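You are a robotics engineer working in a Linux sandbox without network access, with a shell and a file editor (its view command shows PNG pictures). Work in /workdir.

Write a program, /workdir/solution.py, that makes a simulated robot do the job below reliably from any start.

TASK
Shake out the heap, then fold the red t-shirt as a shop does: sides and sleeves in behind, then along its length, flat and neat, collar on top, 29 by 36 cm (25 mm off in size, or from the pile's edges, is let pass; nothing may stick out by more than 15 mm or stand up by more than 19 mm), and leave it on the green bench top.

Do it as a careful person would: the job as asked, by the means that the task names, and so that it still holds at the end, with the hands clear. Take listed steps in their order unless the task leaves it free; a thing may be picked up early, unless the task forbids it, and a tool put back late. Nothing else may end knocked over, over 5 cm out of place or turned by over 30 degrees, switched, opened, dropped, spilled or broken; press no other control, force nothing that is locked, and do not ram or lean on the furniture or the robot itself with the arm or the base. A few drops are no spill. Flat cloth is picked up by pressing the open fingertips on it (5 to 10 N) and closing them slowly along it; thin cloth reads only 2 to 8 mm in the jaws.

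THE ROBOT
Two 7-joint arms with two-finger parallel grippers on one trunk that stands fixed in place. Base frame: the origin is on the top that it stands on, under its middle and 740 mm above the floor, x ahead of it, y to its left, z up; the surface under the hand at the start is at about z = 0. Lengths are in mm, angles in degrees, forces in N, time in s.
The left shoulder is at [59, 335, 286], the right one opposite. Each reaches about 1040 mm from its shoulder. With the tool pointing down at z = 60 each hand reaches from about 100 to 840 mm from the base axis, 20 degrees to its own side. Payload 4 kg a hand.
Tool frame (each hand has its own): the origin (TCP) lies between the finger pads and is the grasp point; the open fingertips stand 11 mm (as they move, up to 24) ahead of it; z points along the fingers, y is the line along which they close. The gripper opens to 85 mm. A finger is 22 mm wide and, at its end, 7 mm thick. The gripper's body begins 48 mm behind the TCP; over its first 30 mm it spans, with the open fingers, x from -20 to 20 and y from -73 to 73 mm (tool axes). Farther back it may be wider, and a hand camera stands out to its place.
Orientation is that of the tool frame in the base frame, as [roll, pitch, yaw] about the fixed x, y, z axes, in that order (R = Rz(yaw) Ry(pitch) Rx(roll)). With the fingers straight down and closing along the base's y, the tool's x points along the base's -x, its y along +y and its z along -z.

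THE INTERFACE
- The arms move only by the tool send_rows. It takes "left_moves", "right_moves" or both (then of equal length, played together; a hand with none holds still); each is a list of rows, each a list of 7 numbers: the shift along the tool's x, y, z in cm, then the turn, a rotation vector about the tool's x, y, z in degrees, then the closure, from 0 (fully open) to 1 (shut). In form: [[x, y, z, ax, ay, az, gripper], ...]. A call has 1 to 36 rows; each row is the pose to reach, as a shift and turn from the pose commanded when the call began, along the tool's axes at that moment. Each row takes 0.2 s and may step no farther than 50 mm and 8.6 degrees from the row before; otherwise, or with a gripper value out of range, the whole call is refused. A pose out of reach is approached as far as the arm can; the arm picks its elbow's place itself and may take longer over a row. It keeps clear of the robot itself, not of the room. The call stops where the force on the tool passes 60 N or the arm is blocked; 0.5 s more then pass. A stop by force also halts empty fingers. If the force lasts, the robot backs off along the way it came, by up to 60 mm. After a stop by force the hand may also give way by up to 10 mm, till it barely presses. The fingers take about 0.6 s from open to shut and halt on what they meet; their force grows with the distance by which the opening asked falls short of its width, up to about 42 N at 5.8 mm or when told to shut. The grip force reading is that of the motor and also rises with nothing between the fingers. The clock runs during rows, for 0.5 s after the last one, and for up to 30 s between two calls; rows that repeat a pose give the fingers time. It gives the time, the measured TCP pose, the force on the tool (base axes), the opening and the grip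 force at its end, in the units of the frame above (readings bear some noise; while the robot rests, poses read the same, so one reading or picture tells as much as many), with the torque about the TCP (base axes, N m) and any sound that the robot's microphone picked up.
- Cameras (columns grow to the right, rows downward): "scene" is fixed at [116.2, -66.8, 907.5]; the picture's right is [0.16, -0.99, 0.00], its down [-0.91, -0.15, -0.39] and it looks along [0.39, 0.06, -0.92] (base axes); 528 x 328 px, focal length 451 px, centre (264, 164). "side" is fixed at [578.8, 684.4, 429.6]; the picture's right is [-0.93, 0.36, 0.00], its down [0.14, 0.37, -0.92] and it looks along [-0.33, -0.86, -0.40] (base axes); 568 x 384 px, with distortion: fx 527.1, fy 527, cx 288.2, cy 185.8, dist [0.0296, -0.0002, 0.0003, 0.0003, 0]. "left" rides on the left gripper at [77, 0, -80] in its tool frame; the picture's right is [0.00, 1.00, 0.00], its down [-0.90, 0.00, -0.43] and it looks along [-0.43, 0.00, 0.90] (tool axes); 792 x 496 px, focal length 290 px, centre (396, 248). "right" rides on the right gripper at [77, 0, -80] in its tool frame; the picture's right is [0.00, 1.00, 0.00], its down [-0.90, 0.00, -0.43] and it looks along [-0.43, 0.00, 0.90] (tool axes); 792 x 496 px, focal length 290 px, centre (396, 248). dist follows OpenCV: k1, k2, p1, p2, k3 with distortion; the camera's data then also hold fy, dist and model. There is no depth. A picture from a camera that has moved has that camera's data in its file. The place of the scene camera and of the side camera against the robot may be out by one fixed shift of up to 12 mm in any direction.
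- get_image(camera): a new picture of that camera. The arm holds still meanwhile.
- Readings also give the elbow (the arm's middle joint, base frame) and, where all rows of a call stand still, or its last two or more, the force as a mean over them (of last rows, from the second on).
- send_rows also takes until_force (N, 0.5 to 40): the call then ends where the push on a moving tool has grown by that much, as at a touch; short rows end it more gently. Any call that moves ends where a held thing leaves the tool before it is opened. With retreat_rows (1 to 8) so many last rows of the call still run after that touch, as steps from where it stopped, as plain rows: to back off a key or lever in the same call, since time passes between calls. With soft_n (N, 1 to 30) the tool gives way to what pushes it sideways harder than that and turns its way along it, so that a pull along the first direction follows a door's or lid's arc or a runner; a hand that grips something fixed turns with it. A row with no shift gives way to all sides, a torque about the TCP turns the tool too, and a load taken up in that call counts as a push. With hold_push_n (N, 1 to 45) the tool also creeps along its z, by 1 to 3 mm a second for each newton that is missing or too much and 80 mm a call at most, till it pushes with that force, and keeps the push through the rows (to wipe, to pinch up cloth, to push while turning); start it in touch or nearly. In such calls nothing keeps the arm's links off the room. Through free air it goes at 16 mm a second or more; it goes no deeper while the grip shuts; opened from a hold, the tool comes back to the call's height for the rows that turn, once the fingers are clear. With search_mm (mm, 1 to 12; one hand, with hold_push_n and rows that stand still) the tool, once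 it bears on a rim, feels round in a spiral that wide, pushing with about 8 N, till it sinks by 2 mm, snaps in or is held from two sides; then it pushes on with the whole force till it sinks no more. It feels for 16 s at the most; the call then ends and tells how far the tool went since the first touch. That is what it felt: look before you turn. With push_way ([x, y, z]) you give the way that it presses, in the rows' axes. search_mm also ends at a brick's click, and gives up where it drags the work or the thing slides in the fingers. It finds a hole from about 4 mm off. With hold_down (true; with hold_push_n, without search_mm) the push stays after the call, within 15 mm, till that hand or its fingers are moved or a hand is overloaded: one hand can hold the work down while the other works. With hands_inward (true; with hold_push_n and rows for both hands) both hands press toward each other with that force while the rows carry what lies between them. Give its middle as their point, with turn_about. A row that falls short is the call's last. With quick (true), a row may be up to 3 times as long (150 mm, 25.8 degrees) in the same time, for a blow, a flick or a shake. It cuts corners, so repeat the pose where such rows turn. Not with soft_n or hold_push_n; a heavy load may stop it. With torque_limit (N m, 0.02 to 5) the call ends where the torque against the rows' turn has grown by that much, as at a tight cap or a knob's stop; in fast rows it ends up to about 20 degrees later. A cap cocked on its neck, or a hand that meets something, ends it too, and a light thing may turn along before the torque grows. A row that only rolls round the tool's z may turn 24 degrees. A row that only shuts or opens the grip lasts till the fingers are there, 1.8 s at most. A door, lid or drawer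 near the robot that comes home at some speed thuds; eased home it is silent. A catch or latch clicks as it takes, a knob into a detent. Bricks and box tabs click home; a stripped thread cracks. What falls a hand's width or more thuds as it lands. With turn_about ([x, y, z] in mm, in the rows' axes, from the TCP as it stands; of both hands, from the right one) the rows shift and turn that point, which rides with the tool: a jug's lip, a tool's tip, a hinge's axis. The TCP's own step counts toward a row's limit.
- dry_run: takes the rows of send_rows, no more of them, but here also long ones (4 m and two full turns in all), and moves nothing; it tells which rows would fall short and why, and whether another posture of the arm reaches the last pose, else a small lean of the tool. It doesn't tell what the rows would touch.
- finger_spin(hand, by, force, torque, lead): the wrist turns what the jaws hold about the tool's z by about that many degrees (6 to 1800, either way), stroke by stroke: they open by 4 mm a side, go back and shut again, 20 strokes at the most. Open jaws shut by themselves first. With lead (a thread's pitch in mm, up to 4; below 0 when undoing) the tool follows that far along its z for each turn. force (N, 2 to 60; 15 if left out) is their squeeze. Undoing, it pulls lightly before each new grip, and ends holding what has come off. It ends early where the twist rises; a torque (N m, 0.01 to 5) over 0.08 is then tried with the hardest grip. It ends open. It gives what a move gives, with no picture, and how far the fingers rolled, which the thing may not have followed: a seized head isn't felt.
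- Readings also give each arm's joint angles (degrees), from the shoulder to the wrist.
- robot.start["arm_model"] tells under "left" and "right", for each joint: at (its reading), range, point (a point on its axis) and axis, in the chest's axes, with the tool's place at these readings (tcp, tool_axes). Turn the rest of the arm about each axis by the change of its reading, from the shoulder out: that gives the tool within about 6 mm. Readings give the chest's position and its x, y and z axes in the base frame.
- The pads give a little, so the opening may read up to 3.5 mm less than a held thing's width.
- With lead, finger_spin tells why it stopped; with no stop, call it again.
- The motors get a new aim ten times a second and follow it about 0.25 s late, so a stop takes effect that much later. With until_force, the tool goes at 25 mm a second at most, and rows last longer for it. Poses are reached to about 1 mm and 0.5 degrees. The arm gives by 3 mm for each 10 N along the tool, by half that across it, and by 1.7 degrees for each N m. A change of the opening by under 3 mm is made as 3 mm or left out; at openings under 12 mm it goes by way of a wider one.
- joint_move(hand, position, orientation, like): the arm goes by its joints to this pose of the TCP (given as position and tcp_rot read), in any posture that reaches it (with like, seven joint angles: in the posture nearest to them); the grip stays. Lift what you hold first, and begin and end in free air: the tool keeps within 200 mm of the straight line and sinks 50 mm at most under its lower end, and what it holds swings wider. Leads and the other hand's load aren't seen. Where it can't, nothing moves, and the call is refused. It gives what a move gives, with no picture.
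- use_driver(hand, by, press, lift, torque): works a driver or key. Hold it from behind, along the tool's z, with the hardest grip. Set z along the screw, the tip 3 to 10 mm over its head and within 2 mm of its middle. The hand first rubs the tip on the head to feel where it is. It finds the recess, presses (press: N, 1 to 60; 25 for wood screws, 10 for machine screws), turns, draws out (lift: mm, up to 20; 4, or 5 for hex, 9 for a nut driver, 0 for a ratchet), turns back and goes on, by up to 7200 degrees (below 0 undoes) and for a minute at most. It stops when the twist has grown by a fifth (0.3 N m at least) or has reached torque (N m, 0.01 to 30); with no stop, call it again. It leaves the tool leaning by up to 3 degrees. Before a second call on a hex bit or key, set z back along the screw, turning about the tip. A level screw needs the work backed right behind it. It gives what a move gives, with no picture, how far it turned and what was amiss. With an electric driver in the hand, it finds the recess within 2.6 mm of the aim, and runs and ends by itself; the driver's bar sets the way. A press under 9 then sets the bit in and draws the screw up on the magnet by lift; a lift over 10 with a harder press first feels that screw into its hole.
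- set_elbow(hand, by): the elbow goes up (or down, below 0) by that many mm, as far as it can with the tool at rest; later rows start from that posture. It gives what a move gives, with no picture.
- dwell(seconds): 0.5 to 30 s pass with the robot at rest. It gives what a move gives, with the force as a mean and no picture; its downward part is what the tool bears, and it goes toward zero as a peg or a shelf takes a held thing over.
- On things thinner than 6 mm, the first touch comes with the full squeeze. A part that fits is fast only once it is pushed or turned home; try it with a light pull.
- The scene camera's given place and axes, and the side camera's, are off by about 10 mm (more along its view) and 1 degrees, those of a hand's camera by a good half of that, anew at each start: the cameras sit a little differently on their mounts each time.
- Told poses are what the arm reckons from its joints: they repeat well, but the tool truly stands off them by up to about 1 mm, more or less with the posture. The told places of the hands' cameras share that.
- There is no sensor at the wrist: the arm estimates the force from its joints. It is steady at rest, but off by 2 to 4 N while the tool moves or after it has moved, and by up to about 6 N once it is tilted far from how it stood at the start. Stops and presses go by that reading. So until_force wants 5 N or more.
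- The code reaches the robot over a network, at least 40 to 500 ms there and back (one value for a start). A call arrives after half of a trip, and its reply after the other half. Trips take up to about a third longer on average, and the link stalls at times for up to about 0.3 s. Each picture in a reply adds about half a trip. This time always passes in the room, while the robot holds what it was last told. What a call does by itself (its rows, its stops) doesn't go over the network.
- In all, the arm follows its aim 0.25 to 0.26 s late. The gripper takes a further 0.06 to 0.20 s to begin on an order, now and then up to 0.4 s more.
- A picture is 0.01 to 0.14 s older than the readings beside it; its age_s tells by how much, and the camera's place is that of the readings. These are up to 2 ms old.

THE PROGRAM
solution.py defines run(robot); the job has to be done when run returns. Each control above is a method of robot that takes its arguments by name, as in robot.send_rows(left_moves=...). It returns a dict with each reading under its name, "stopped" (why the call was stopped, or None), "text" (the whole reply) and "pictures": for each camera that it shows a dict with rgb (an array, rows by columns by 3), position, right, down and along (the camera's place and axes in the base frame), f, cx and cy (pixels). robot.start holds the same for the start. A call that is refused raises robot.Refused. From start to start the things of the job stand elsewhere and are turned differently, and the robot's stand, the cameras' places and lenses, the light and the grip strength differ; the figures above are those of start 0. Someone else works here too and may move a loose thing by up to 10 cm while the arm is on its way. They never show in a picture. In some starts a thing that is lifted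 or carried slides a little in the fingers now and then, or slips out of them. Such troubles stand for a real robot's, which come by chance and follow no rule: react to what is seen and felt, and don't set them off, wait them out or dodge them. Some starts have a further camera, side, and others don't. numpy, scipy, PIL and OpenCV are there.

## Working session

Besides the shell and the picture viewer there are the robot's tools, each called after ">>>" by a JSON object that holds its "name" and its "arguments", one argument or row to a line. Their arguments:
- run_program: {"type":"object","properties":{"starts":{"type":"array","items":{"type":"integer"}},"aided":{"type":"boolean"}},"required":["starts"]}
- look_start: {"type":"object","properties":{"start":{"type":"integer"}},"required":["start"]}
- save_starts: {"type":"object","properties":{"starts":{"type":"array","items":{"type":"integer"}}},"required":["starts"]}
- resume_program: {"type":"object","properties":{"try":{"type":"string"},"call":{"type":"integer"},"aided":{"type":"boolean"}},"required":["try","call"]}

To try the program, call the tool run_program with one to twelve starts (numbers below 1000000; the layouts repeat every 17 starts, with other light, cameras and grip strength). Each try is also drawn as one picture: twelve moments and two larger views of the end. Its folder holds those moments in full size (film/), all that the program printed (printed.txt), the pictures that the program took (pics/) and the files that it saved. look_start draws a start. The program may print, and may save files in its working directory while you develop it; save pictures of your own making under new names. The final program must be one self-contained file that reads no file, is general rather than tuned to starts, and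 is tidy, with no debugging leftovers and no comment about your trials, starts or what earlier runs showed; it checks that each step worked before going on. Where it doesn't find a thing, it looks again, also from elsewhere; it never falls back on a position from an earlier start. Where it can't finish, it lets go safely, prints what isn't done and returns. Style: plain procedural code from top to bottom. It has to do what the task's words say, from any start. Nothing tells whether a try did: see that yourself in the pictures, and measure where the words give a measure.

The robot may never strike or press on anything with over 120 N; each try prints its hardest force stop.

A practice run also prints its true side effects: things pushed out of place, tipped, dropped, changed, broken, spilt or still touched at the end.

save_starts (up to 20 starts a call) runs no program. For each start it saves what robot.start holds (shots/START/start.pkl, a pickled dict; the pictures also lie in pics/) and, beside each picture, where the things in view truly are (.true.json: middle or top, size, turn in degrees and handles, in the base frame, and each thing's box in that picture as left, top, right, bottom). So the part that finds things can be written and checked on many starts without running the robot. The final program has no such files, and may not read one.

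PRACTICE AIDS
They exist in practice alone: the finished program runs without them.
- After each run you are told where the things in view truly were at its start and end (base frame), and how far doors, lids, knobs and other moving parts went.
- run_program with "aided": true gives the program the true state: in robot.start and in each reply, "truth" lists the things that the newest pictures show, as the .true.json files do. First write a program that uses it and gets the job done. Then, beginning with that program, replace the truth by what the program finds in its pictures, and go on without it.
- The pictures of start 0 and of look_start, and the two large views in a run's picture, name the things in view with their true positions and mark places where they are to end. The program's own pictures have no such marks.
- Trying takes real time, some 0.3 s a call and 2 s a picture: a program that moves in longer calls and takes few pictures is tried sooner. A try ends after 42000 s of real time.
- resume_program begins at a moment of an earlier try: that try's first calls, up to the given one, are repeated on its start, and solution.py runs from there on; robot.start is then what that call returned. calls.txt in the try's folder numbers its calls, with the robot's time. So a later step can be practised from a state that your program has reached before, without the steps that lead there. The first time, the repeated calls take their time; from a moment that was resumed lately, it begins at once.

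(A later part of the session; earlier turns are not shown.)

```bash
cd /workdir && cat src/c_shirt.py src/z_dev.py
```

```text
# ---------------------------------------------------------------- the shirt's shape
# Points of the shirt: sideways from its middle line, and down from the top of the collar.

LENGTH, WIDTH = 715.0, 290.0
HALF_OUTLINE = np.array([(0, 17), (40, 12), (78, 0), (83, 20), (208, 62), (302, 124), (366, 186), (289, 290),
                         (242, 282), (247, LENGTH), (0, LENGTH)], float)
SHOULDER_GRIP, HEM_GRIP = np.array([WIDTH / 2, 64.0]), np.array([WIDTH / 2, LENGTH - 22])
HEM_CORNER, CUFF_CORNER, SLEEVE_TOP = np.array([228, LENGTH - 20]), np.array([338, 188.0]), np.array([275, 130.0])


def spaced(polygon, step):
    """Evenly spaced points round a polygon, and the outward normals there."""
    closed = np.vstack([polygon, polygon[:1]])
    run = np.r_[0, np.cumsum(np.linalg.norm(np.diff(closed, axis=0), axis=1))]
    marks = np.arange(0, run[-1] - step / 2, step)
    points = np.c_[np.interp(marks, run, closed[:, 0]), np.interp(marks, run, closed[:, 1])]
    along = np.roll(points, -1, 0) - np.roll(points, 1, 0)
    outward = np.c_[along[:, 1], -along[:, 0]] * np.sign(cv2.contourArea(points.astype(np.float32), True))
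    return points, outward / np.maximum(np.linalg.norm(outward, axis=1, keepdims=True), 1e-9)


OUTLINE, NORMALS = spaced(np.vstack([HALF_OUTLINE, HALF_OUTLINE[-2:0:-1] * [-1, 1]]), 5.0)


def placed(fit, points):
    """Points of the shirt in the base frame; a fit is the angle of its sideways axis and its collar's place."""
    return np.asarray(points) @ axes_of(fit[0]) + fit[1:]


def depth_in(frame, points):
    return (np.asarray(points) - frame["origin"]) @ frame["axes"][0]


def rough_fit(mask, frame):
    """Where the shirt's outline agrees best with the mask's, away from the edge at which it was let go."""
    step, size = 8, 170
    b, a = np.meshgrid(*[step * (np.arange(size) - size // 2)] * 2, indexing="ij")
    middle = frame["origin"] + 150 * frame["axes"][0]
    gap = CELL * (cv2.distanceTransform(1 - mask, cv2.DIST_L2, 5) - cv2.distanceTransform(mask, cv2.DIST_L2, 5))
    gap = gap[cell_of(middle + np.dstack([b, a]) @ frame["axes"])]
    field = (np.exp(-(gap / 13) ** 2) - 0.8 * np.clip((gap - 14) / 25, 0, 1)) * np.clip((b + 150 - 45) / 40, 0, 1)
    centre, found = np.array([0, LENGTH / 2]), []
    for angle in range(0, 360, 3):
        stamp = np.zeros((121, 121), np.float32)
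        np.add.at(stamp, tuple(np.round((OUTLINE - centre) @ axes_of(angle) / step + 60).astype(int).T), 1)
        score = cv2.filter2D(field.astype(np.float32), -1, stamp, borderType=cv2.BORDER_CONSTANT)
        k = np.unravel_index(score.argmax(), score.shape)
        turn = frame["angle"] + angle
        found.append((score[k], np.r_[turn, middle + [b[k], a[k]] @ frame["axes"] - centre @ axes_of(turn)]))
    return max(found, key=lambda f: f[0])[1]


def matches(fit, edge, gate):
    """For each point of the shirt's outline, the nearest point of the seen edge, and whether that is a match."""
    points, normals = placed(fit, OUTLINE), NORMALS @ axes_of(fit[0])
    _, nearest = cKDTree(np.c_[edge[0], 25 * edge[1]]).query(np.c_[points, 25 * normals])
    good = (np.linalg.norm(edge[0][nearest] - points, axis=1) < gate) & ((edge[1][nearest] * normals).sum(1) > 0.7)
    return edge[0][nearest], good


def fine_fit(fit, edge, focus=None):
    """Pull a fit onto the seen edge, all over or mainly round one point of the shirt."""
    weight = np.ones(len(OUTLINE))
    if focus is not None:
        weight = np.exp(-(np.linalg.norm(OUTLINE - focus, axis=1) / 130) ** 2) + 0.004
    for gate in (36, 30, 24, 20, 16, 16):
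        seen, good = matches(fit, edge, gate)
        points, normals = placed(fit, OUTLINE), NORMALS @ axes_of(fit[0])
        error, arm = ((seen - points) * normals).sum(1), points - fit[1:]
        slopes = np.c_[np.radians(arm[:, 0] * normals[:, 1] - arm[:, 1] * normals[:, 0]), normals]
        trust = (weight * good / (1 + (error / (gate / 3)) ** 2))[:, None] * slopes
        fit = fit + np.linalg.solve(trust.T @ slopes + np.diag([1, 0.02, 0.02]), trust.T @ error)
    return fit


def read_shirt(mask, frame):
    """Make out the part of the shirt that lies flat beyond the edge at which it was let go."""
    points, normals = spaced(outline_of(mask), 6.0)
    normals = normals + np.roll(normals, 1, 0) + np.roll(normals, -1, 0)
    normals /= np.maximum(np.linalg.norm(normals, axis=1, keepdims=True), 1e-9)
    depth = depth_in(frame, points)
    loose = (depth > 130) | (depth > 30) & (normals @ frame["axes"][0] > -0.6)
    if loose.sum() < 50:
        return None
    edge = points[loose], normals[loose]
    fit = fine_fit(rough_fit(mask, frame), edge)
    good, due = matches(fit, edge, 18)[1], depth_in(frame, placed(fit, OUTLINE)) > 60
    log("fit", I(fit), "matched", 5 * (good & due).sum(), "of", 5 * due.sum(), "edge", 6 * loose.sum())  #DEV
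    if 5 * (good & due).sum() < 560 or (good & due).sum() < 0.55 * due.sum():
        return None
    return dict(fit=fit, edge=edge, near=points[~loose], due=due, share=good[due].mean())


def locate(shirt, point):
    """A point of the shirt in the base frame by the outline round it, and how well that outline is matched."""
    fit = fine_fit(shirt["fit"], shirt["edge"], point)
    round_it = (np.linalg.norm(OUTLINE - point, axis=1) < 125) & shirt["due"]
    return placed(fit, point), (matches(fit, shirt["edge"], 10)[1] & round_it).sum() / max(round_it.sum(), 25)


def neckline_contrast(picture, fit):
    """How dark the two seams of the low front neckline show, against the grain of the cloth round them."""
    grid = np.stack(np.meshgrid(np.arange(-110, 111), np.arange(0, 141)), -1)
    red = np.log(np.asarray(picture["rgb"], np.float32)[..., 0] + 8)
    patch = sample(picture, red, placed(fit, grid).astype(np.float32), 3.0)
    lines = cv2.GaussianBlur(patch, (0, 0), 5) - cv2.GaussianBlur(patch, (0, 0), 1.3)
    lines = np.clip(lines / (np.abs(lines[50:120, 50:170]).mean() + 0.002), -3, 4)
    turn = np.radians(np.arange(35, 146, 2))
    best = 0
    for dx, dy, sag in itertools.product(range(-12, 13, 2), range(-12, 13), (-4, 0, 4)):
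        rows = np.round(20 + dy + (68 + sag) * np.sin(turn) - sag).astype(int)
        best = max(best, lines[rows, np.round(110 + dx + 83 * np.cos(turn)).astype(int)].mean())
    return best


def corners_of(mask):
    """Spots just inside the mask's outline, the way inward from each, and how sharply it stands out there."""
    points = spaced(outline_of(mask), 6.0)[0]
    blurred = [cv2.GaussianBlur(mask.astype(np.float32), (0, 0), s / CELL) for s in (16, 36)]
    sharpness = 1 - (blurred[0] + blurred[1])[cell_of(points)]
    inward = np.stack([slope[cell_of(points)] for slope in np.gradient(blurred[0])], 1)
    inward /= np.maximum(np.linalg.norm(inward, axis=1, keepdims=True), 1e-9)
    return points + 22 * inward, np.degrees(np.arctan2(inward[:, 1], inward[:, 0])), sharpness


# ---------------------------------------------------------------- where to lay it

def plan_frame(collar):
    """The best line along which to lay a folded side down, with the collar to the left (1) or right (-1)."""
    bench, best = W["bench"], None
    shape = np.c_[np.maximum(OUTLINE[::8, 0] + WIDTH / 2, 0),
                  collar * ((SHOULDER_GRIP[1] + HEM_GRIP[1]) / 2 - OUTLINE[::8, 1])]
    body = shape[:, 0] < WIDTH + 110
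    sides = [(b, a) for b in (100, 200, 300) for a in (-360, 360)]
    origins = np.array(list(itertools.product(range(90, 420, 10), range(-400, 480, 15))), float)
    origins = origins[W["room"][cell_of(origins)] > 15]
    shoulders = np.array([W["shoulder"][hand] for hand in HANDS])
    depths = np.arange(300, 571, 10)
    for angle in bench["angle"] + np.arange(-60, 61, 5):
        if abs(angle) > 50:
            continue
        axes = axes_of(angle)

        def spread(points):
            return origins[:, None] + np.asarray(points, float) @ axes

        def room(points):
            return W["room"][cell_of(spread(points))]

        def reach(b, a):
            return np.linalg.norm(spread([(b, a), (b, -a)]) - shoulders, axis=-1)

        lack = np.maximum(12 - room(shape), 0)
        cost = 3 * lack[:, body].max(1) + 0.4 * lack[:, ~body].max(1) + 0.1 * np.maximum(70 - room(sides), 0).max(1)
        cost += 20 * np.maximum(-room(list(itertools.product(range(60, 340, 60), range(-300, 301, 60)))), 0).max(1)
        free = np.all([room(np.c_[depths, np.full(len(depths), collar * a)]) > 10 for a in (-320, 0, 200)], axis=0)
        for a in (-315, 315):
            free &= spread(np.c_[depths, np.full(len(depths), a)]) @ bench["axes"][0] < bench["wall"] - 48
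        depth = depths[0] + 10 * np.maximum(np.cumprod(free, axis=1).sum(1) - 1, 0)
        cost += 0.15 * (depths[-1] - depth) + 0.6 * np.maximum(450 - depth, 0)
        cost += np.maximum(reach(400, 310) - 720, 0).max(1) + np.maximum(reach(150, -300) - 850, 0).max(1)
        ends = spread([(28, 300), (28, -300)])
        cost += np.maximum(205 - np.linalg.norm(ends[:, :, None] - shoulders, axis=-1), 0).max((1, 2))
        cost += np.maximum(190 - np.linalg.norm(ends, axis=-1), 0).max(1)
        cost += np.maximum(45 - room([(0, a) for a in range(-330, 331, 30)]), 0).max(1)
        cost += 0.6 * abs(angle) ** 0.7 + 0.02 * np.abs(origins[:, 1])
        k = cost.argmin()
        if best is None or cost[k] < best["cost"]:
            best = dict(cost=cost[k], origin=origins[k], angle=angle, axes=axes, depth=depth[k], shape=shape)
    log("frame", collar, {k: I(best[k]) for k in ("cost", "origin", "angle", "depth")})  #DEV
    return best


def spot_in(frame, ahead, across, height):
    return at(frame["origin"] + np.array([ahead, across]) @ frame["axes"], height)


import sys, time  #DEV
def log(*a):  #DEV
    with open("log.txt", "a") as f: print(*a, file=f)  #DEV
def truth(r=None):  #DEV
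    t = [t for t in (r or W["reply"]).get("truth", []) if "shirt" in t["name"]]  #DEV
    return t[0] if t else None  #DEV
I = lambda a: np.round(a).astype(int).tolist()  #DEV
def report(call, options, missed):  #DEV
    r = W["reply"]; f = sys._getframe(2)  #DEV
    while f.f_code.co_name in ("move", "play"): f = f.f_back  #DEV
    log(f"#{f.f_code.co_name}:{f.f_lineno} rows {len(list(call.values())[0])} clock {r['clock']} dt {r['clock'] - W.get('c0', 0):.1f} real {time.time() - W.get('t0', time.time()):.0f} miss {missed:.0f} {options or ''} {r['stopped'] or ''}")  #DEV
    W["c0"], W["t0"] = r["clock"], time.time()  #DEV
    for k in call:  #DEV
        h = k[:-6]; log("   ", h[0], I(W["state"][h]), "F", r[h + "_force"], "w", r[h + "_gripper_width"], "q", I(r[h + "_joint angles"]))  #DEV
    t = truth()  #DEV
    if t: log("    T", I(t["own_corners"]), I(t["neck"]), t["lies_open"], t["top_z"])  #DEV
def topview(pictures):  #DEV
    ims = np.array([sample(p, np.ascontiguousarray(p["rgb"]), GRID, 2.0) for p in pictures]); c, b = evidence(pictures)  #DEV
    near = np.array([1e6 / (((GRID - np.float32(p["position"][:2])) ** 2).sum(-1) + p["position"][2] ** 2) for p in pictures]) * ((c + b > .5) + .01 * (ims.max(-1) > 0))  #DEV
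    return np.ascontiguousarray(np.take_along_axis(ims, near.argmax(0)[None, ..., None], 0)[0])  #DEV
def show(name, pictures, lines=(), dots=()):  #DEV
    im = topview(pictures); px = lambda p: np.round((np.asarray(p)[..., ::-1] - CORNER[::-1]) / CELL).astype(np.int32)  #DEV
    for l, col in zip(lines, [(255, 255, 0), (0, 255, 255), (255, 255, 255), (255, 0, 255)] * 3): cv2.polylines(im, [px(l)], True, col)  #DEV
    for d in dots: cv2.circle(im, tuple(px(d[:2]).tolist()), 4, (255, 255, 255), 1)  #DEV
    cx, cy = cell_of(W.get("middle", [380, 0])); im = np.ascontiguousarray(im[max(cx - 210, 0):cx + 210, max(cy - 290, 0):cy + 290][::-1, ::-1, ::-1])  #DEV
    W["shown"] = W.get("shown", 0) + 1; cv2.putText(im, f"{W['reply']['clock']:.0f} {name}", (2, 28), 0, .5, (255, 255, 255)); cv2.imwrite(f"s{W['shown']:02d}.jpg", im)  #DEV
```

```bash
cd /workdir && cat dev/mock.py
```

```text
import sys,os,pickle,json,time,importlib.util,numpy as np,cv2
sys.path.insert(0,'/workdir/dev')
from kin import *
import cloth as CL
from cloth import f4,draw,soup
HB=np.array([[0,45,-60,28],[0,-45,-60,28],[0,0,-100,44],[80,0,-82,22],[-45,0,-110,24],[55,24,-155,26],[55,-24,-155,26],[0,0,-170,46],[0,0,-240,50],[0,0,-310,54]],float)
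def tipz(w):return 11+53*(np.cos(np.arcsin((w/2-5.1)/57))-.755)
BT=np.array([[0,1,3],[0,3,2],[4,5,7],[4,7,6],[0,1,5],[0,5,4],[2,3,7],[2,7,6],[0,2,6],[0,6,4],[1,3,7],[1,7,5]])
BV=np.array([[a,b,c] for a in(-1,1) for b in(-1,1) for c in(-1,1)])
def box(c,h):return (c+BV*h)[BT]
def tube(a,b,r,n=10):
    a,b=np.array(a,float),np.array(b,float);d=(b-a)/np.linalg.norm(b-a);u=np.cross(d,[.3,.5,.81]);u/=np.linalg.norm(u);v=np.cross(d,u);t=np.linspace(0,2*np.pi,n+1);o=r*(np.outer(np.cos(t),u)+np.outer(np.sin(t),v));T=[]
    m=max(1,int(np.linalg.norm(b-a)/70));L=np.linspace(a,b,m+1)
    for i in range(n):
        for p,q in zip(L,L[1:]):T+=[[p+o[i],p+o[i+1],q+o[i]],[q+o[i],q+o[i+1],p+o[i+1]]]
        T+=[[a,a+o[i],a+o[i+1]],[b,b+o[i],b+o[i+1]]]
    return np.array(T)
def heap(seed):
    f=f'/workdir/dev/heaps/{seed}.npy'
    if not os.path.exists(f):
        os.makedirs('/workdir/dev/heaps',exist_ok=True);c=CL.Cloth();rng=np.random.default_rng(seed)
        if seed%2:c.x[:,0]*=-1;c.x[:,2]=10-c.x[:,2]
        i=np.argsort(np.linalg.norm(c.P[:,:2]-c.P[rng.integers(c.n),:2],axis=1))[:2];a=c.x[i,:3].copy();m=a.mean(0)
        for k in range(170):c.step(i,a+(np.array([0,0,900])-m)*min(1,(k+1)/130))
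        c.pl=f4(np.array([[0,0,1.]]+[[np.cos(t),np.sin(t),0] for t in np.arange(8)*np.pi/4]))
        for k in range(200):
            c.pd=np.float32([c.h/2]+[-max(120,330-4*k)]*8);c.step(i,a-m+[50*np.cos(k*.09),50*np.sin(k*.13),900-k*3.9])
        c.pl=c.pl[:1].copy();c.pd=c.pd[:1].copy()
        for k in range(60):c.step()
        np.save(f,c.x)
    return np.load(f)
class Robot:
    class Refused(Exception):pass
    def __init__(s,n,seed=0,aided=True,state=None,**ck):
        d=pickle.load(open(f'/workdir/shots/{n}/start.pkl','rb'));s.M=d['arm_model'];s.clock=0;s.aided=aided;s.rng=rng=np.random.default_rng(seed*100+n)
        tr=json.load(open(f'/workdir/shots/{n}/pics/000_scene.true.json'))['things'];s.b=b=tr[0];a=np.radians(b['yaw'])
        s.u=np.array([np.cos(a),np.sin(a),0]);s.v=np.array([np.sin(a),-np.cos(a),0]);s.wall=s.v@b['top']+390;s.end=s.u@b['top']+639
        s.c=c=CL.Cloth(**ck);x=heap(seed)[:,:3];x=Rot.from_euler('z',rng.uniform(0,6.3)).apply(x-x.mean(0)*[1,1,0])+np.array(tr[1]['centre'])*[1,1,0];x-=s.v*max(0,(x@s.v).max()-s.wall+5);c.x=f4(x)
        if state is not None:c.x=f4(state(s))
        c.pl=f4(np.array([[0,0,1],-s.v]));c.pd=np.float32([c.h/2,-s.wall+2])
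        s.q={h:np.array(d[h+'_joint angles']) for h in('left','right')};s.cmd={h:fk(s.M[h],s.q[h])[:2] for h in s.q};s.w={h:85. for h in s.q};s.g={h:85. for h in s.q};s.held={h:None for h in s.q};s.w0=dict(s.w)
        s.cams={k:v for k,v in d['pictures'].items() if k in('scene','side')};s.err={k:(rng.normal(0,3 if k in s.q else 7,3),Rot.from_rotvec(rng.normal(0,.3 if k in s.q else .6,3),degrees=True).as_matrix()) for k in d['pictures']}
        s.still=99;s.awake=0;s.film=[];s.ev=[];s.cpu=None;s.comp=0;s.lastsp=None;s.slip=float(os.environ.get('SLIP',0));s.lost=False;s.layers=1;s.sticky=None
        s.fixed=np.array([[60,y,z,48] for y in(330,-330) for z in range(0,300,30)]+[[0,0,z,48] for z in(0,30,60,90)]+[[-.2*(z-90),0,z,22] for z in range(110,900,25)],float)
        s.start={**s.rep(),'arm_model':s.M,'chest position':[0,0,286.],'pictures':{k:s.pic(k) for k in d['pictures']}};s.cpu=time.process_time()
    def truth(s):
        c=s.c;x=c.x[:,:3].astype(float);m=np.zeros((400,400),np.uint8)
        for t in ((x[:,:2]-x[:,:2].mean(0))/4+200)[c.T].astype(np.int32):cv2.fillConvexPoly(m,t,1)
        A=c.P[c.T[c.side>0],:2];u,v=A[:,1]-A[:,0],A[:,2]-A[:,0];A=np.abs(u[:,0]*v[:,1]-u[:,1]*v[:,0]).sum()/2
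        return [s.b,dict(name='red t-shirt',centre=x.mean(0).round().tolist(),own_corners=x[c.corners].round().tolist(),neck=x[c.neck].round().tolist(),top_z=round(x[:,2].max()),lies_open=round(m.sum()*16/A,2))]
    def rep(s,stopped=None):
        r={'stopped':stopped,'clock':round(s.clock,1),'pictures':{},'text':''}
        if s.aided:r['truth']=s.truth()
        F=s.forces()
        for h in s.q:
            p,Rm,P,A=fk(s.M[h],s.q[h]);r[h+'_position']=np.round(p,1).tolist();r[h+'_tcp_rot']=Rot.from_matrix(Rm).as_euler('xyz',degrees=True).round(1).tolist();r[h+'_force']=(F[h]+s.rng.normal(0,1.0,3)).round(1).tolist()
            r[h+'_gripper_width']=round(max(s.w[h],4.3 if s.held[h] else 0),1);r[h+'_joint angles']=s.q[h].round(1).tolist();r[h+'_elbow']=P[3].tolist()
        s.cpu=time.process_time();return r
    def forces(s):
        F={h:np.zeros(3) for h in s.q}
        if all(s.held.values()):
            i,j=s.held['left'][0],s.held['right'][0];c=s.c;d=c.x[i,None,:3]-c.x[j,:3];L=np.linalg.norm(d,axis=2);e=(L-np.linalg.norm(c.P[i,None,:2]-c.P[j,:2],axis=2)*1.01).max()
            f=max(0,e)*.3*d.mean((0,1))/L.mean();F={'left':-f,'right':f}
        for h in s.q:
            p,Rm,_,_=fk(s.M[h],s.q[h]);F[h][2]+=max(0,3-(p+Rm[:,2]*tipz(s.w[h]))[2])*3.3
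        return F
    def balls(s,h):
        p,Rm,P,A=fk(s.M[h],s.q[h]);B=[np.c_[p+HB[:,:3]@Rm.T,HB[:,3]]]
        for a,b in((P[5],P[3]),(P[3],P[1])):B.append(np.c_[np.linspace(a,b,7)[1:],[48]*6])
        return np.vstack(B),p,Rm
    def tick(s,T=.1):
        "advance 0.1 s to the present q"
        c=s.c;n=int(round(T/.02));B={h:s.balls(h) for h in s.q};pin=[];goal=[]
        for h in s.q:
            _,p,Rm=B[h];w=s.w[h];s.w[h]+=np.clip(s.g[h]-w,-140*T,140*T);loc=(c.x[:,:3]-p)@Rm
            if s.held[h] and s.w[h]>w and s.w[h]>9:s.held[h]=None
            if s.w[h]<w and w>8 and not s.held[h]:
                tz=tipz(w);k=(np.abs(loc[:,0])<14)&(np.abs(loc[:,1])<w/2+3)&(loc[:,2]<tz+(1 if p[2]>45 else 4))&(loc[:,2]>tz-40)
                if k.any():
                    i=np.nonzero(k)[0];s.held[h]=(i,loc[i].copy(),w,p[2]<45);s.ev.append(f'{s.clock:.1f} {h} holds {len(i)} at {c.P[i].mean(0).round().tolist()} spread {np.ptp(c.P[i,:2],axis=0).round().tolist()}')
            if s.held[h] and s.slip and s.w[h]<1 and p[2]>80 and s.rng.random()<s.slip*T:s.held[h]=None;s.lost=True;s.ev.append(f'{s.clock:.1f} {h} SLIP')
            if s.held[h]:
                i,l,w0,flat=s.held[h];k=max(s.w[h],9)/w0;l2=l*[1,k,1];l2[:,2]+=tipz(s.w[h])-tipz(w0)
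                if flat:l2[:,2]-=np.maximum(w0/2+3-np.abs(l[:,1]),0)*np.sqrt(max(0,1-k*k))*.9
                pin+=list(i);goal+=list(p+l2@Rm.T)
        if all(s.held.values()) and np.linalg.norm(s.forces()['left'][:2])>30:h=('left','right')[s.rng.integers(2)];s.held[h]=None;s.lost=True;s.ev.append(f'{s.clock:.1f} {h} TORN');pin=[];goal=[]
        sp=np.vstack([B['left'][0],B['right'][0],s.fixed]);old=s.lastsp if s.lastsp is not None else sp;s.lastsp=sp;s.clock+=T
        for h in s.q:
            b=B[h][0];gap=min((s.wall-b[:,:3]@s.v-b[:,3]).min(),(b[:,:3]@s.u-b[:,3]-s.end+1278).min(),(b[:,2]-b[:,3]).min())
            if gap<0 and not(s.ev and 'HIT' in s.ev[-1]):s.ev.append(f'{s.clock:.1f} {h} HIT room {gap:.0f}')
        a,b=B['left'][0],B['right'][0];gap=(np.linalg.norm(a[:,None,:3]-b[:,:3],axis=2)-a[:,3:]-b[:,3]).min()
        if gap<0 and not(s.ev and 'HIT' in s.ev[-1]):s.ev.append(f'{s.clock:.1f} HIT arms {gap:.0f}')
        nearby=min(np.linalg.norm(c.x[::5,:3]-B[h][1],axis=1).min() for h in s.q)<70
        if pin or nearby:s.still=min(s.still,0)
        if s.still<.8:
            s.awake+=T;pin=np.array(pin,int);a=c.x[pin,:3].copy();x0=c.x.copy();sv=f4((sp-old)[:,:3]/T)
            for k in range(n):c.step(pin,a+(np.array(goal).reshape(-1,3)-a)*(k+1)/n,f4(old[:,:3]+(sp-old)[:,:3]*k/n),sv,np.float32(sp[:,3]-6))
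            s.still=s.still+T if np.abs(c.x-x0).max()<3 else 0
    def enter(s):
        t=time.process_time()-s.cpu;s.comp+=t
        for k in range(int(np.ceil(min(t,3)/.1))):s.tick()
    def snap(s):
        cam=dict(position=np.array([380,0,2600.])+s.u*(s.end-640)*.5,right=-s.u,down=-s.v,along=np.array([0,0,-1.]),f=640,cx=160,cy=100);cam['position']=s.u*(s.end-500)+s.v*(s.wall-370)+[0,0,2600]
        im=s.render(cam,(320,220),True,thin=True);cv2.putText(im,f'{s.clock:.0f}',(2,12),0,.45,(255,255,255));s.film.append(im)
    def send_rows(s,left_moves=None,right_moves=None,quick=False,hold_push_n=None,until_force=None,**k):
        s.enter();mv={h:np.array(m) for h,m in(('left',left_moves),('right',right_moves)) if m is not None};n=len(list(mv.values())[0]);c0=dict(s.cmd);stop=None
        for h,m in mv.items():
            z=np.vstack([np.zeros(7),m]);R=Rot.from_rotvec(z[:,3:6],degrees=True);k=3 if quick else 1;da=np.degrees((R[:-1].inv()*R[1:]).magnitude()).max();dp=np.linalg.norm(np.diff(z[:,:3],axis=0),axis=1).max()
            if n>36 or len(m)!=n or dp>5*k or da>8.6*k or m[:,6].min()<0 or m[:,6].max()>1:raise s.Refused(f'row too long {dp} {da}')
        for i in range(n):
            q1={};dq=0
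            for h,m in mv.items():
                p=c0[h][0]+c0[h][1]@m[i,:3]*10;R=c0[h][1]@Rot.from_rotvec(m[i,3:6],degrees=True).as_matrix();s.g[h]=85*(1-m[i,6])
                if hold_push_n:p[2]=1-R[2,2]*tipz(s.g[h])
                q1[h],e=ik(s.M[h],s.q[h],p,R,8);s.cmd[h]=(p,R) if e<3 else fk(s.M[h],q1[h])[:2];dq=max(dq,np.abs(q1[h]-s.q[h]).max())
                if e>5 and not(s.ev and 'SHORT' in s.ev[-1]):s.ev.append(f'{s.clock:.1f} {h} SHORT {e:.0f} {q1[h].round()}')
            k=max(2,int(np.ceil(dq/7.5)));q0=dict(s.q)
            for j in range(k):
                for h in q1:s.q[h]=q0[h]+(q1[h]-q0[h])*(j+1)/k
                s.tick()
            f=max(np.linalg.norm(x) for x in s.forces().values())
            if f>60 or(until_force and f>until_force):stop='force';break
            if s.lost:stop='the held thing left the tool';s.lost=False;break
        if stop:s.cmd={h:fk(s.M[h],s.q[h])[:2] for h in s.q}
        for j in range(6):s.tick()
        s.snap();return s.rep(stop)
    def dwell(s,seconds):
        s.enter()
        for j in range(int(seconds*10)):s.tick()
        return s.rep()
    def set_elbow(s,hand,by):
        s.enter();m=s.M[hand];q=s.q[hand];p,R,P,A=fk(m,q);z0=P[3,2];sg=np.sign(by)
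        for it in range(150):
            _,_,P,A=fk(m,q);nv=np.linalg.svd(jac(p,P,A))[2][-1];z=[fk(m,q+nv*d)[2][3,2] for d in(1.5,-1.5)];k=int(np.argmax(np.array(z)*sg))
            if (z[k]-P[3,2])*sg<=0 or (P[3,2]-z0)*sg>=abs(by):break
            q,_=ik(m,q+nv*(1.5,-1.5)[k],p,R)
        s.q[hand]=q
        for j in range(16):s.tick()
        return s.rep()
    def render(s,cam,size,tint=False,thin=False):
        W,H=size;X,Y=np.meshgrid((np.arange(W,dtype=np.float32)-cam['cx'])/cam['f'],(np.arange(H,dtype=np.float32)-cam['cy'])/cam['f']);o=cam['position']
        comp=lambda a:X*np.float32(cam['right']@a)+Y*np.float32(cam['down']@a)+np.float32(cam['along']@a)
        du,dv,dz=comp(s.u),comp(s.v),comp(np.array([0,0,1.]));t=np.where(dz<-1e-4,-o[2]/np.minimum(dz,-1e-4),1e5);tw=np.where(dv>1e-4,(s.wall-o@s.v)/np.maximum(dv,1e-4),1e5);tt=np.minimum(t,tw)
        U,Vv,Z=o@s.u+du*tt,o@s.v+dv*tt,o[2]+dz*tt;lab=np.where(tw<t,np.where(Z<240,1,2),np.where((Vv<s.wall-780)|(U<s.end-1278)|(tt>9e4),3,np.where(U>s.end,4,0)))
        img=np.float32([[72,102,72,0],[66,32,10,0],[112,108,80,0],[80,72,55,0],[100,48,22,0]])[lab];zb=(1/tt).astype(np.float32)
        if not thin:
            if not hasattr(s,'tex'):s.tex=sum(cv2.resize(s.rng.normal(0,a,(n,n)).astype(np.float32),(700,700),interpolation=cv2.INTER_CUBIC) for n,a in((15,.05),(40,.035),(100,.025),(250,.012)))
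            img*=(1+cv2.remap(s.tex,np.float32(U/3+350),np.float32(Vv/3+350),1,borderMode=cv2.BORDER_REFLECT))[...,None]
        CL.draw_cloth(s.c,cam,img,zb,tint);parts=[(tube([0,0,0],[0,0,90],48),120),(tube([0,0,90],[-160,0,900],16),70),(tube(s.u*(s.end-1140)+s.v*(s.wall-263),s.u*(s.end-1140)+s.v*(s.wall-263)+[0,0,60],105),[50,68,105])]
        for h in s.q:
            p,Rm,P,A=fk(s.M[h],s.q[h]);w=s.w[h];tz=tipz(w);k=.3 if thin else 1
            parts+=[(tube(P[0]*[1,1,0],P[1]+[0,0,40],46),170),(tube(P[1],P[3],46*k),170),(tube(P[3],P[5],44*k),170),(tube(P[5],p-Rm[:,2]*142,42*k),170)]
            G=[tube([0,0,-142],[0,0,-66],30*k)]+[box(np.array([0,g*(w/2+4),tz-19]),[11,4,19]) for g in(1,-1)]+[tube([0,g*(w/2+10),tz-38],[0,g*(w/4+42),-62],12) for g in(1,-1)]
            if np.linalg.norm(p-o)>130:G+=[box(np.array([80,0,-85]),[14,14,14]),box(np.array([50,0,-155]),[28*k,45*k,12])]
            parts.append((np.vstack(G)@Rm.T+p,35))
        for T,col in parts:
            n=np.cross(T[:,1]-T[:,0],T[:,2]-T[:,0]);sh=.6+.4*np.abs(n@[.3,.25,.92])/(np.linalg.norm(n,axis=1)+1e-9);draw(cam,T.reshape(-1,3),np.repeat(sh[:,None]*np.ones(3)*col,3,0),np.arange(T.size//3).reshape(-1,3),img,zb)
        if not thin:img=cv2.GaussianBlur(img,(0,0),.8)+s.rng.normal(0,2,(H,W,1)).astype(np.float32)
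        return np.ascontiguousarray(img[...,:3].clip(0,255).astype(np.uint8))
    def pic(s,k):
        if k in s.q:
            p,R,_,_=fk(s.M[k],s.q[k]);cam=dict(position=p+R@[77,0,-80],right=R@[0,1.,0],down=R@[-.9021,0,-.4315],along=R@[-.4315,0,.9021],f=289.5,cx=396.,cy=248.);size=(792,496)
        else:cam={a:b for a,b in s.cams[k].items() if a not in('rgb','dist')};R=np.eye(3);size=s.cams[k]['rgb'].shape[1::-1]
        d,E=s.err[k];E=R@E@R.T;true={**cam,'position':cam['position']+R@d,**{a:E@cam[a] for a in('right','down','along')}}
        return {**cam,'age_s':.05,'rgb':s.render(true,size)}
    def get_image(s,camera):
        s.enter();s.tick();r={'stopped':None,'pictures':{camera:s.pic(camera)}}
        if s.aided:r['truth']=s.truth()
        s.cpu=time.process_time();return r
    def savefilm(s,f,cols=5,last=40):
        F=s.film[-last:] or [np.zeros((220,320,3),np.uint8)];F=F+[F[0]*0]*(-len(F)%cols);cv2.imwrite(f,np.vstack([np.hstack(F[i:i+cols]) for i in range(0,len(F),cols)])[:,:,::-1])
def load(f):
    sp=importlib.util.spec_from_file_location('sol',f);m=importlib.util.module_from_spec(sp);sp.loader.exec_module(m);return m
if __name__=='__main__':
    m=load(os.path.abspath(sys.argv[1]));n,seed=int(sys.argv[2]),int(sys.argv[3]);d=f'/workdir/loc/{n}_{seed}';os.makedirs(d,exist_ok=True);os.chdir(d);os.system('rm -f *')
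    r=Robot(n,seed);t0=time.time()
    try:m.run(r)
    finally:
        r.savefilm('film.png');print(*r.ev,sep='\n');print('clock',round(r.clock),'awake',round(r.awake),'compute',round(r.comp,1),'real',round(time.time()-t0))
```

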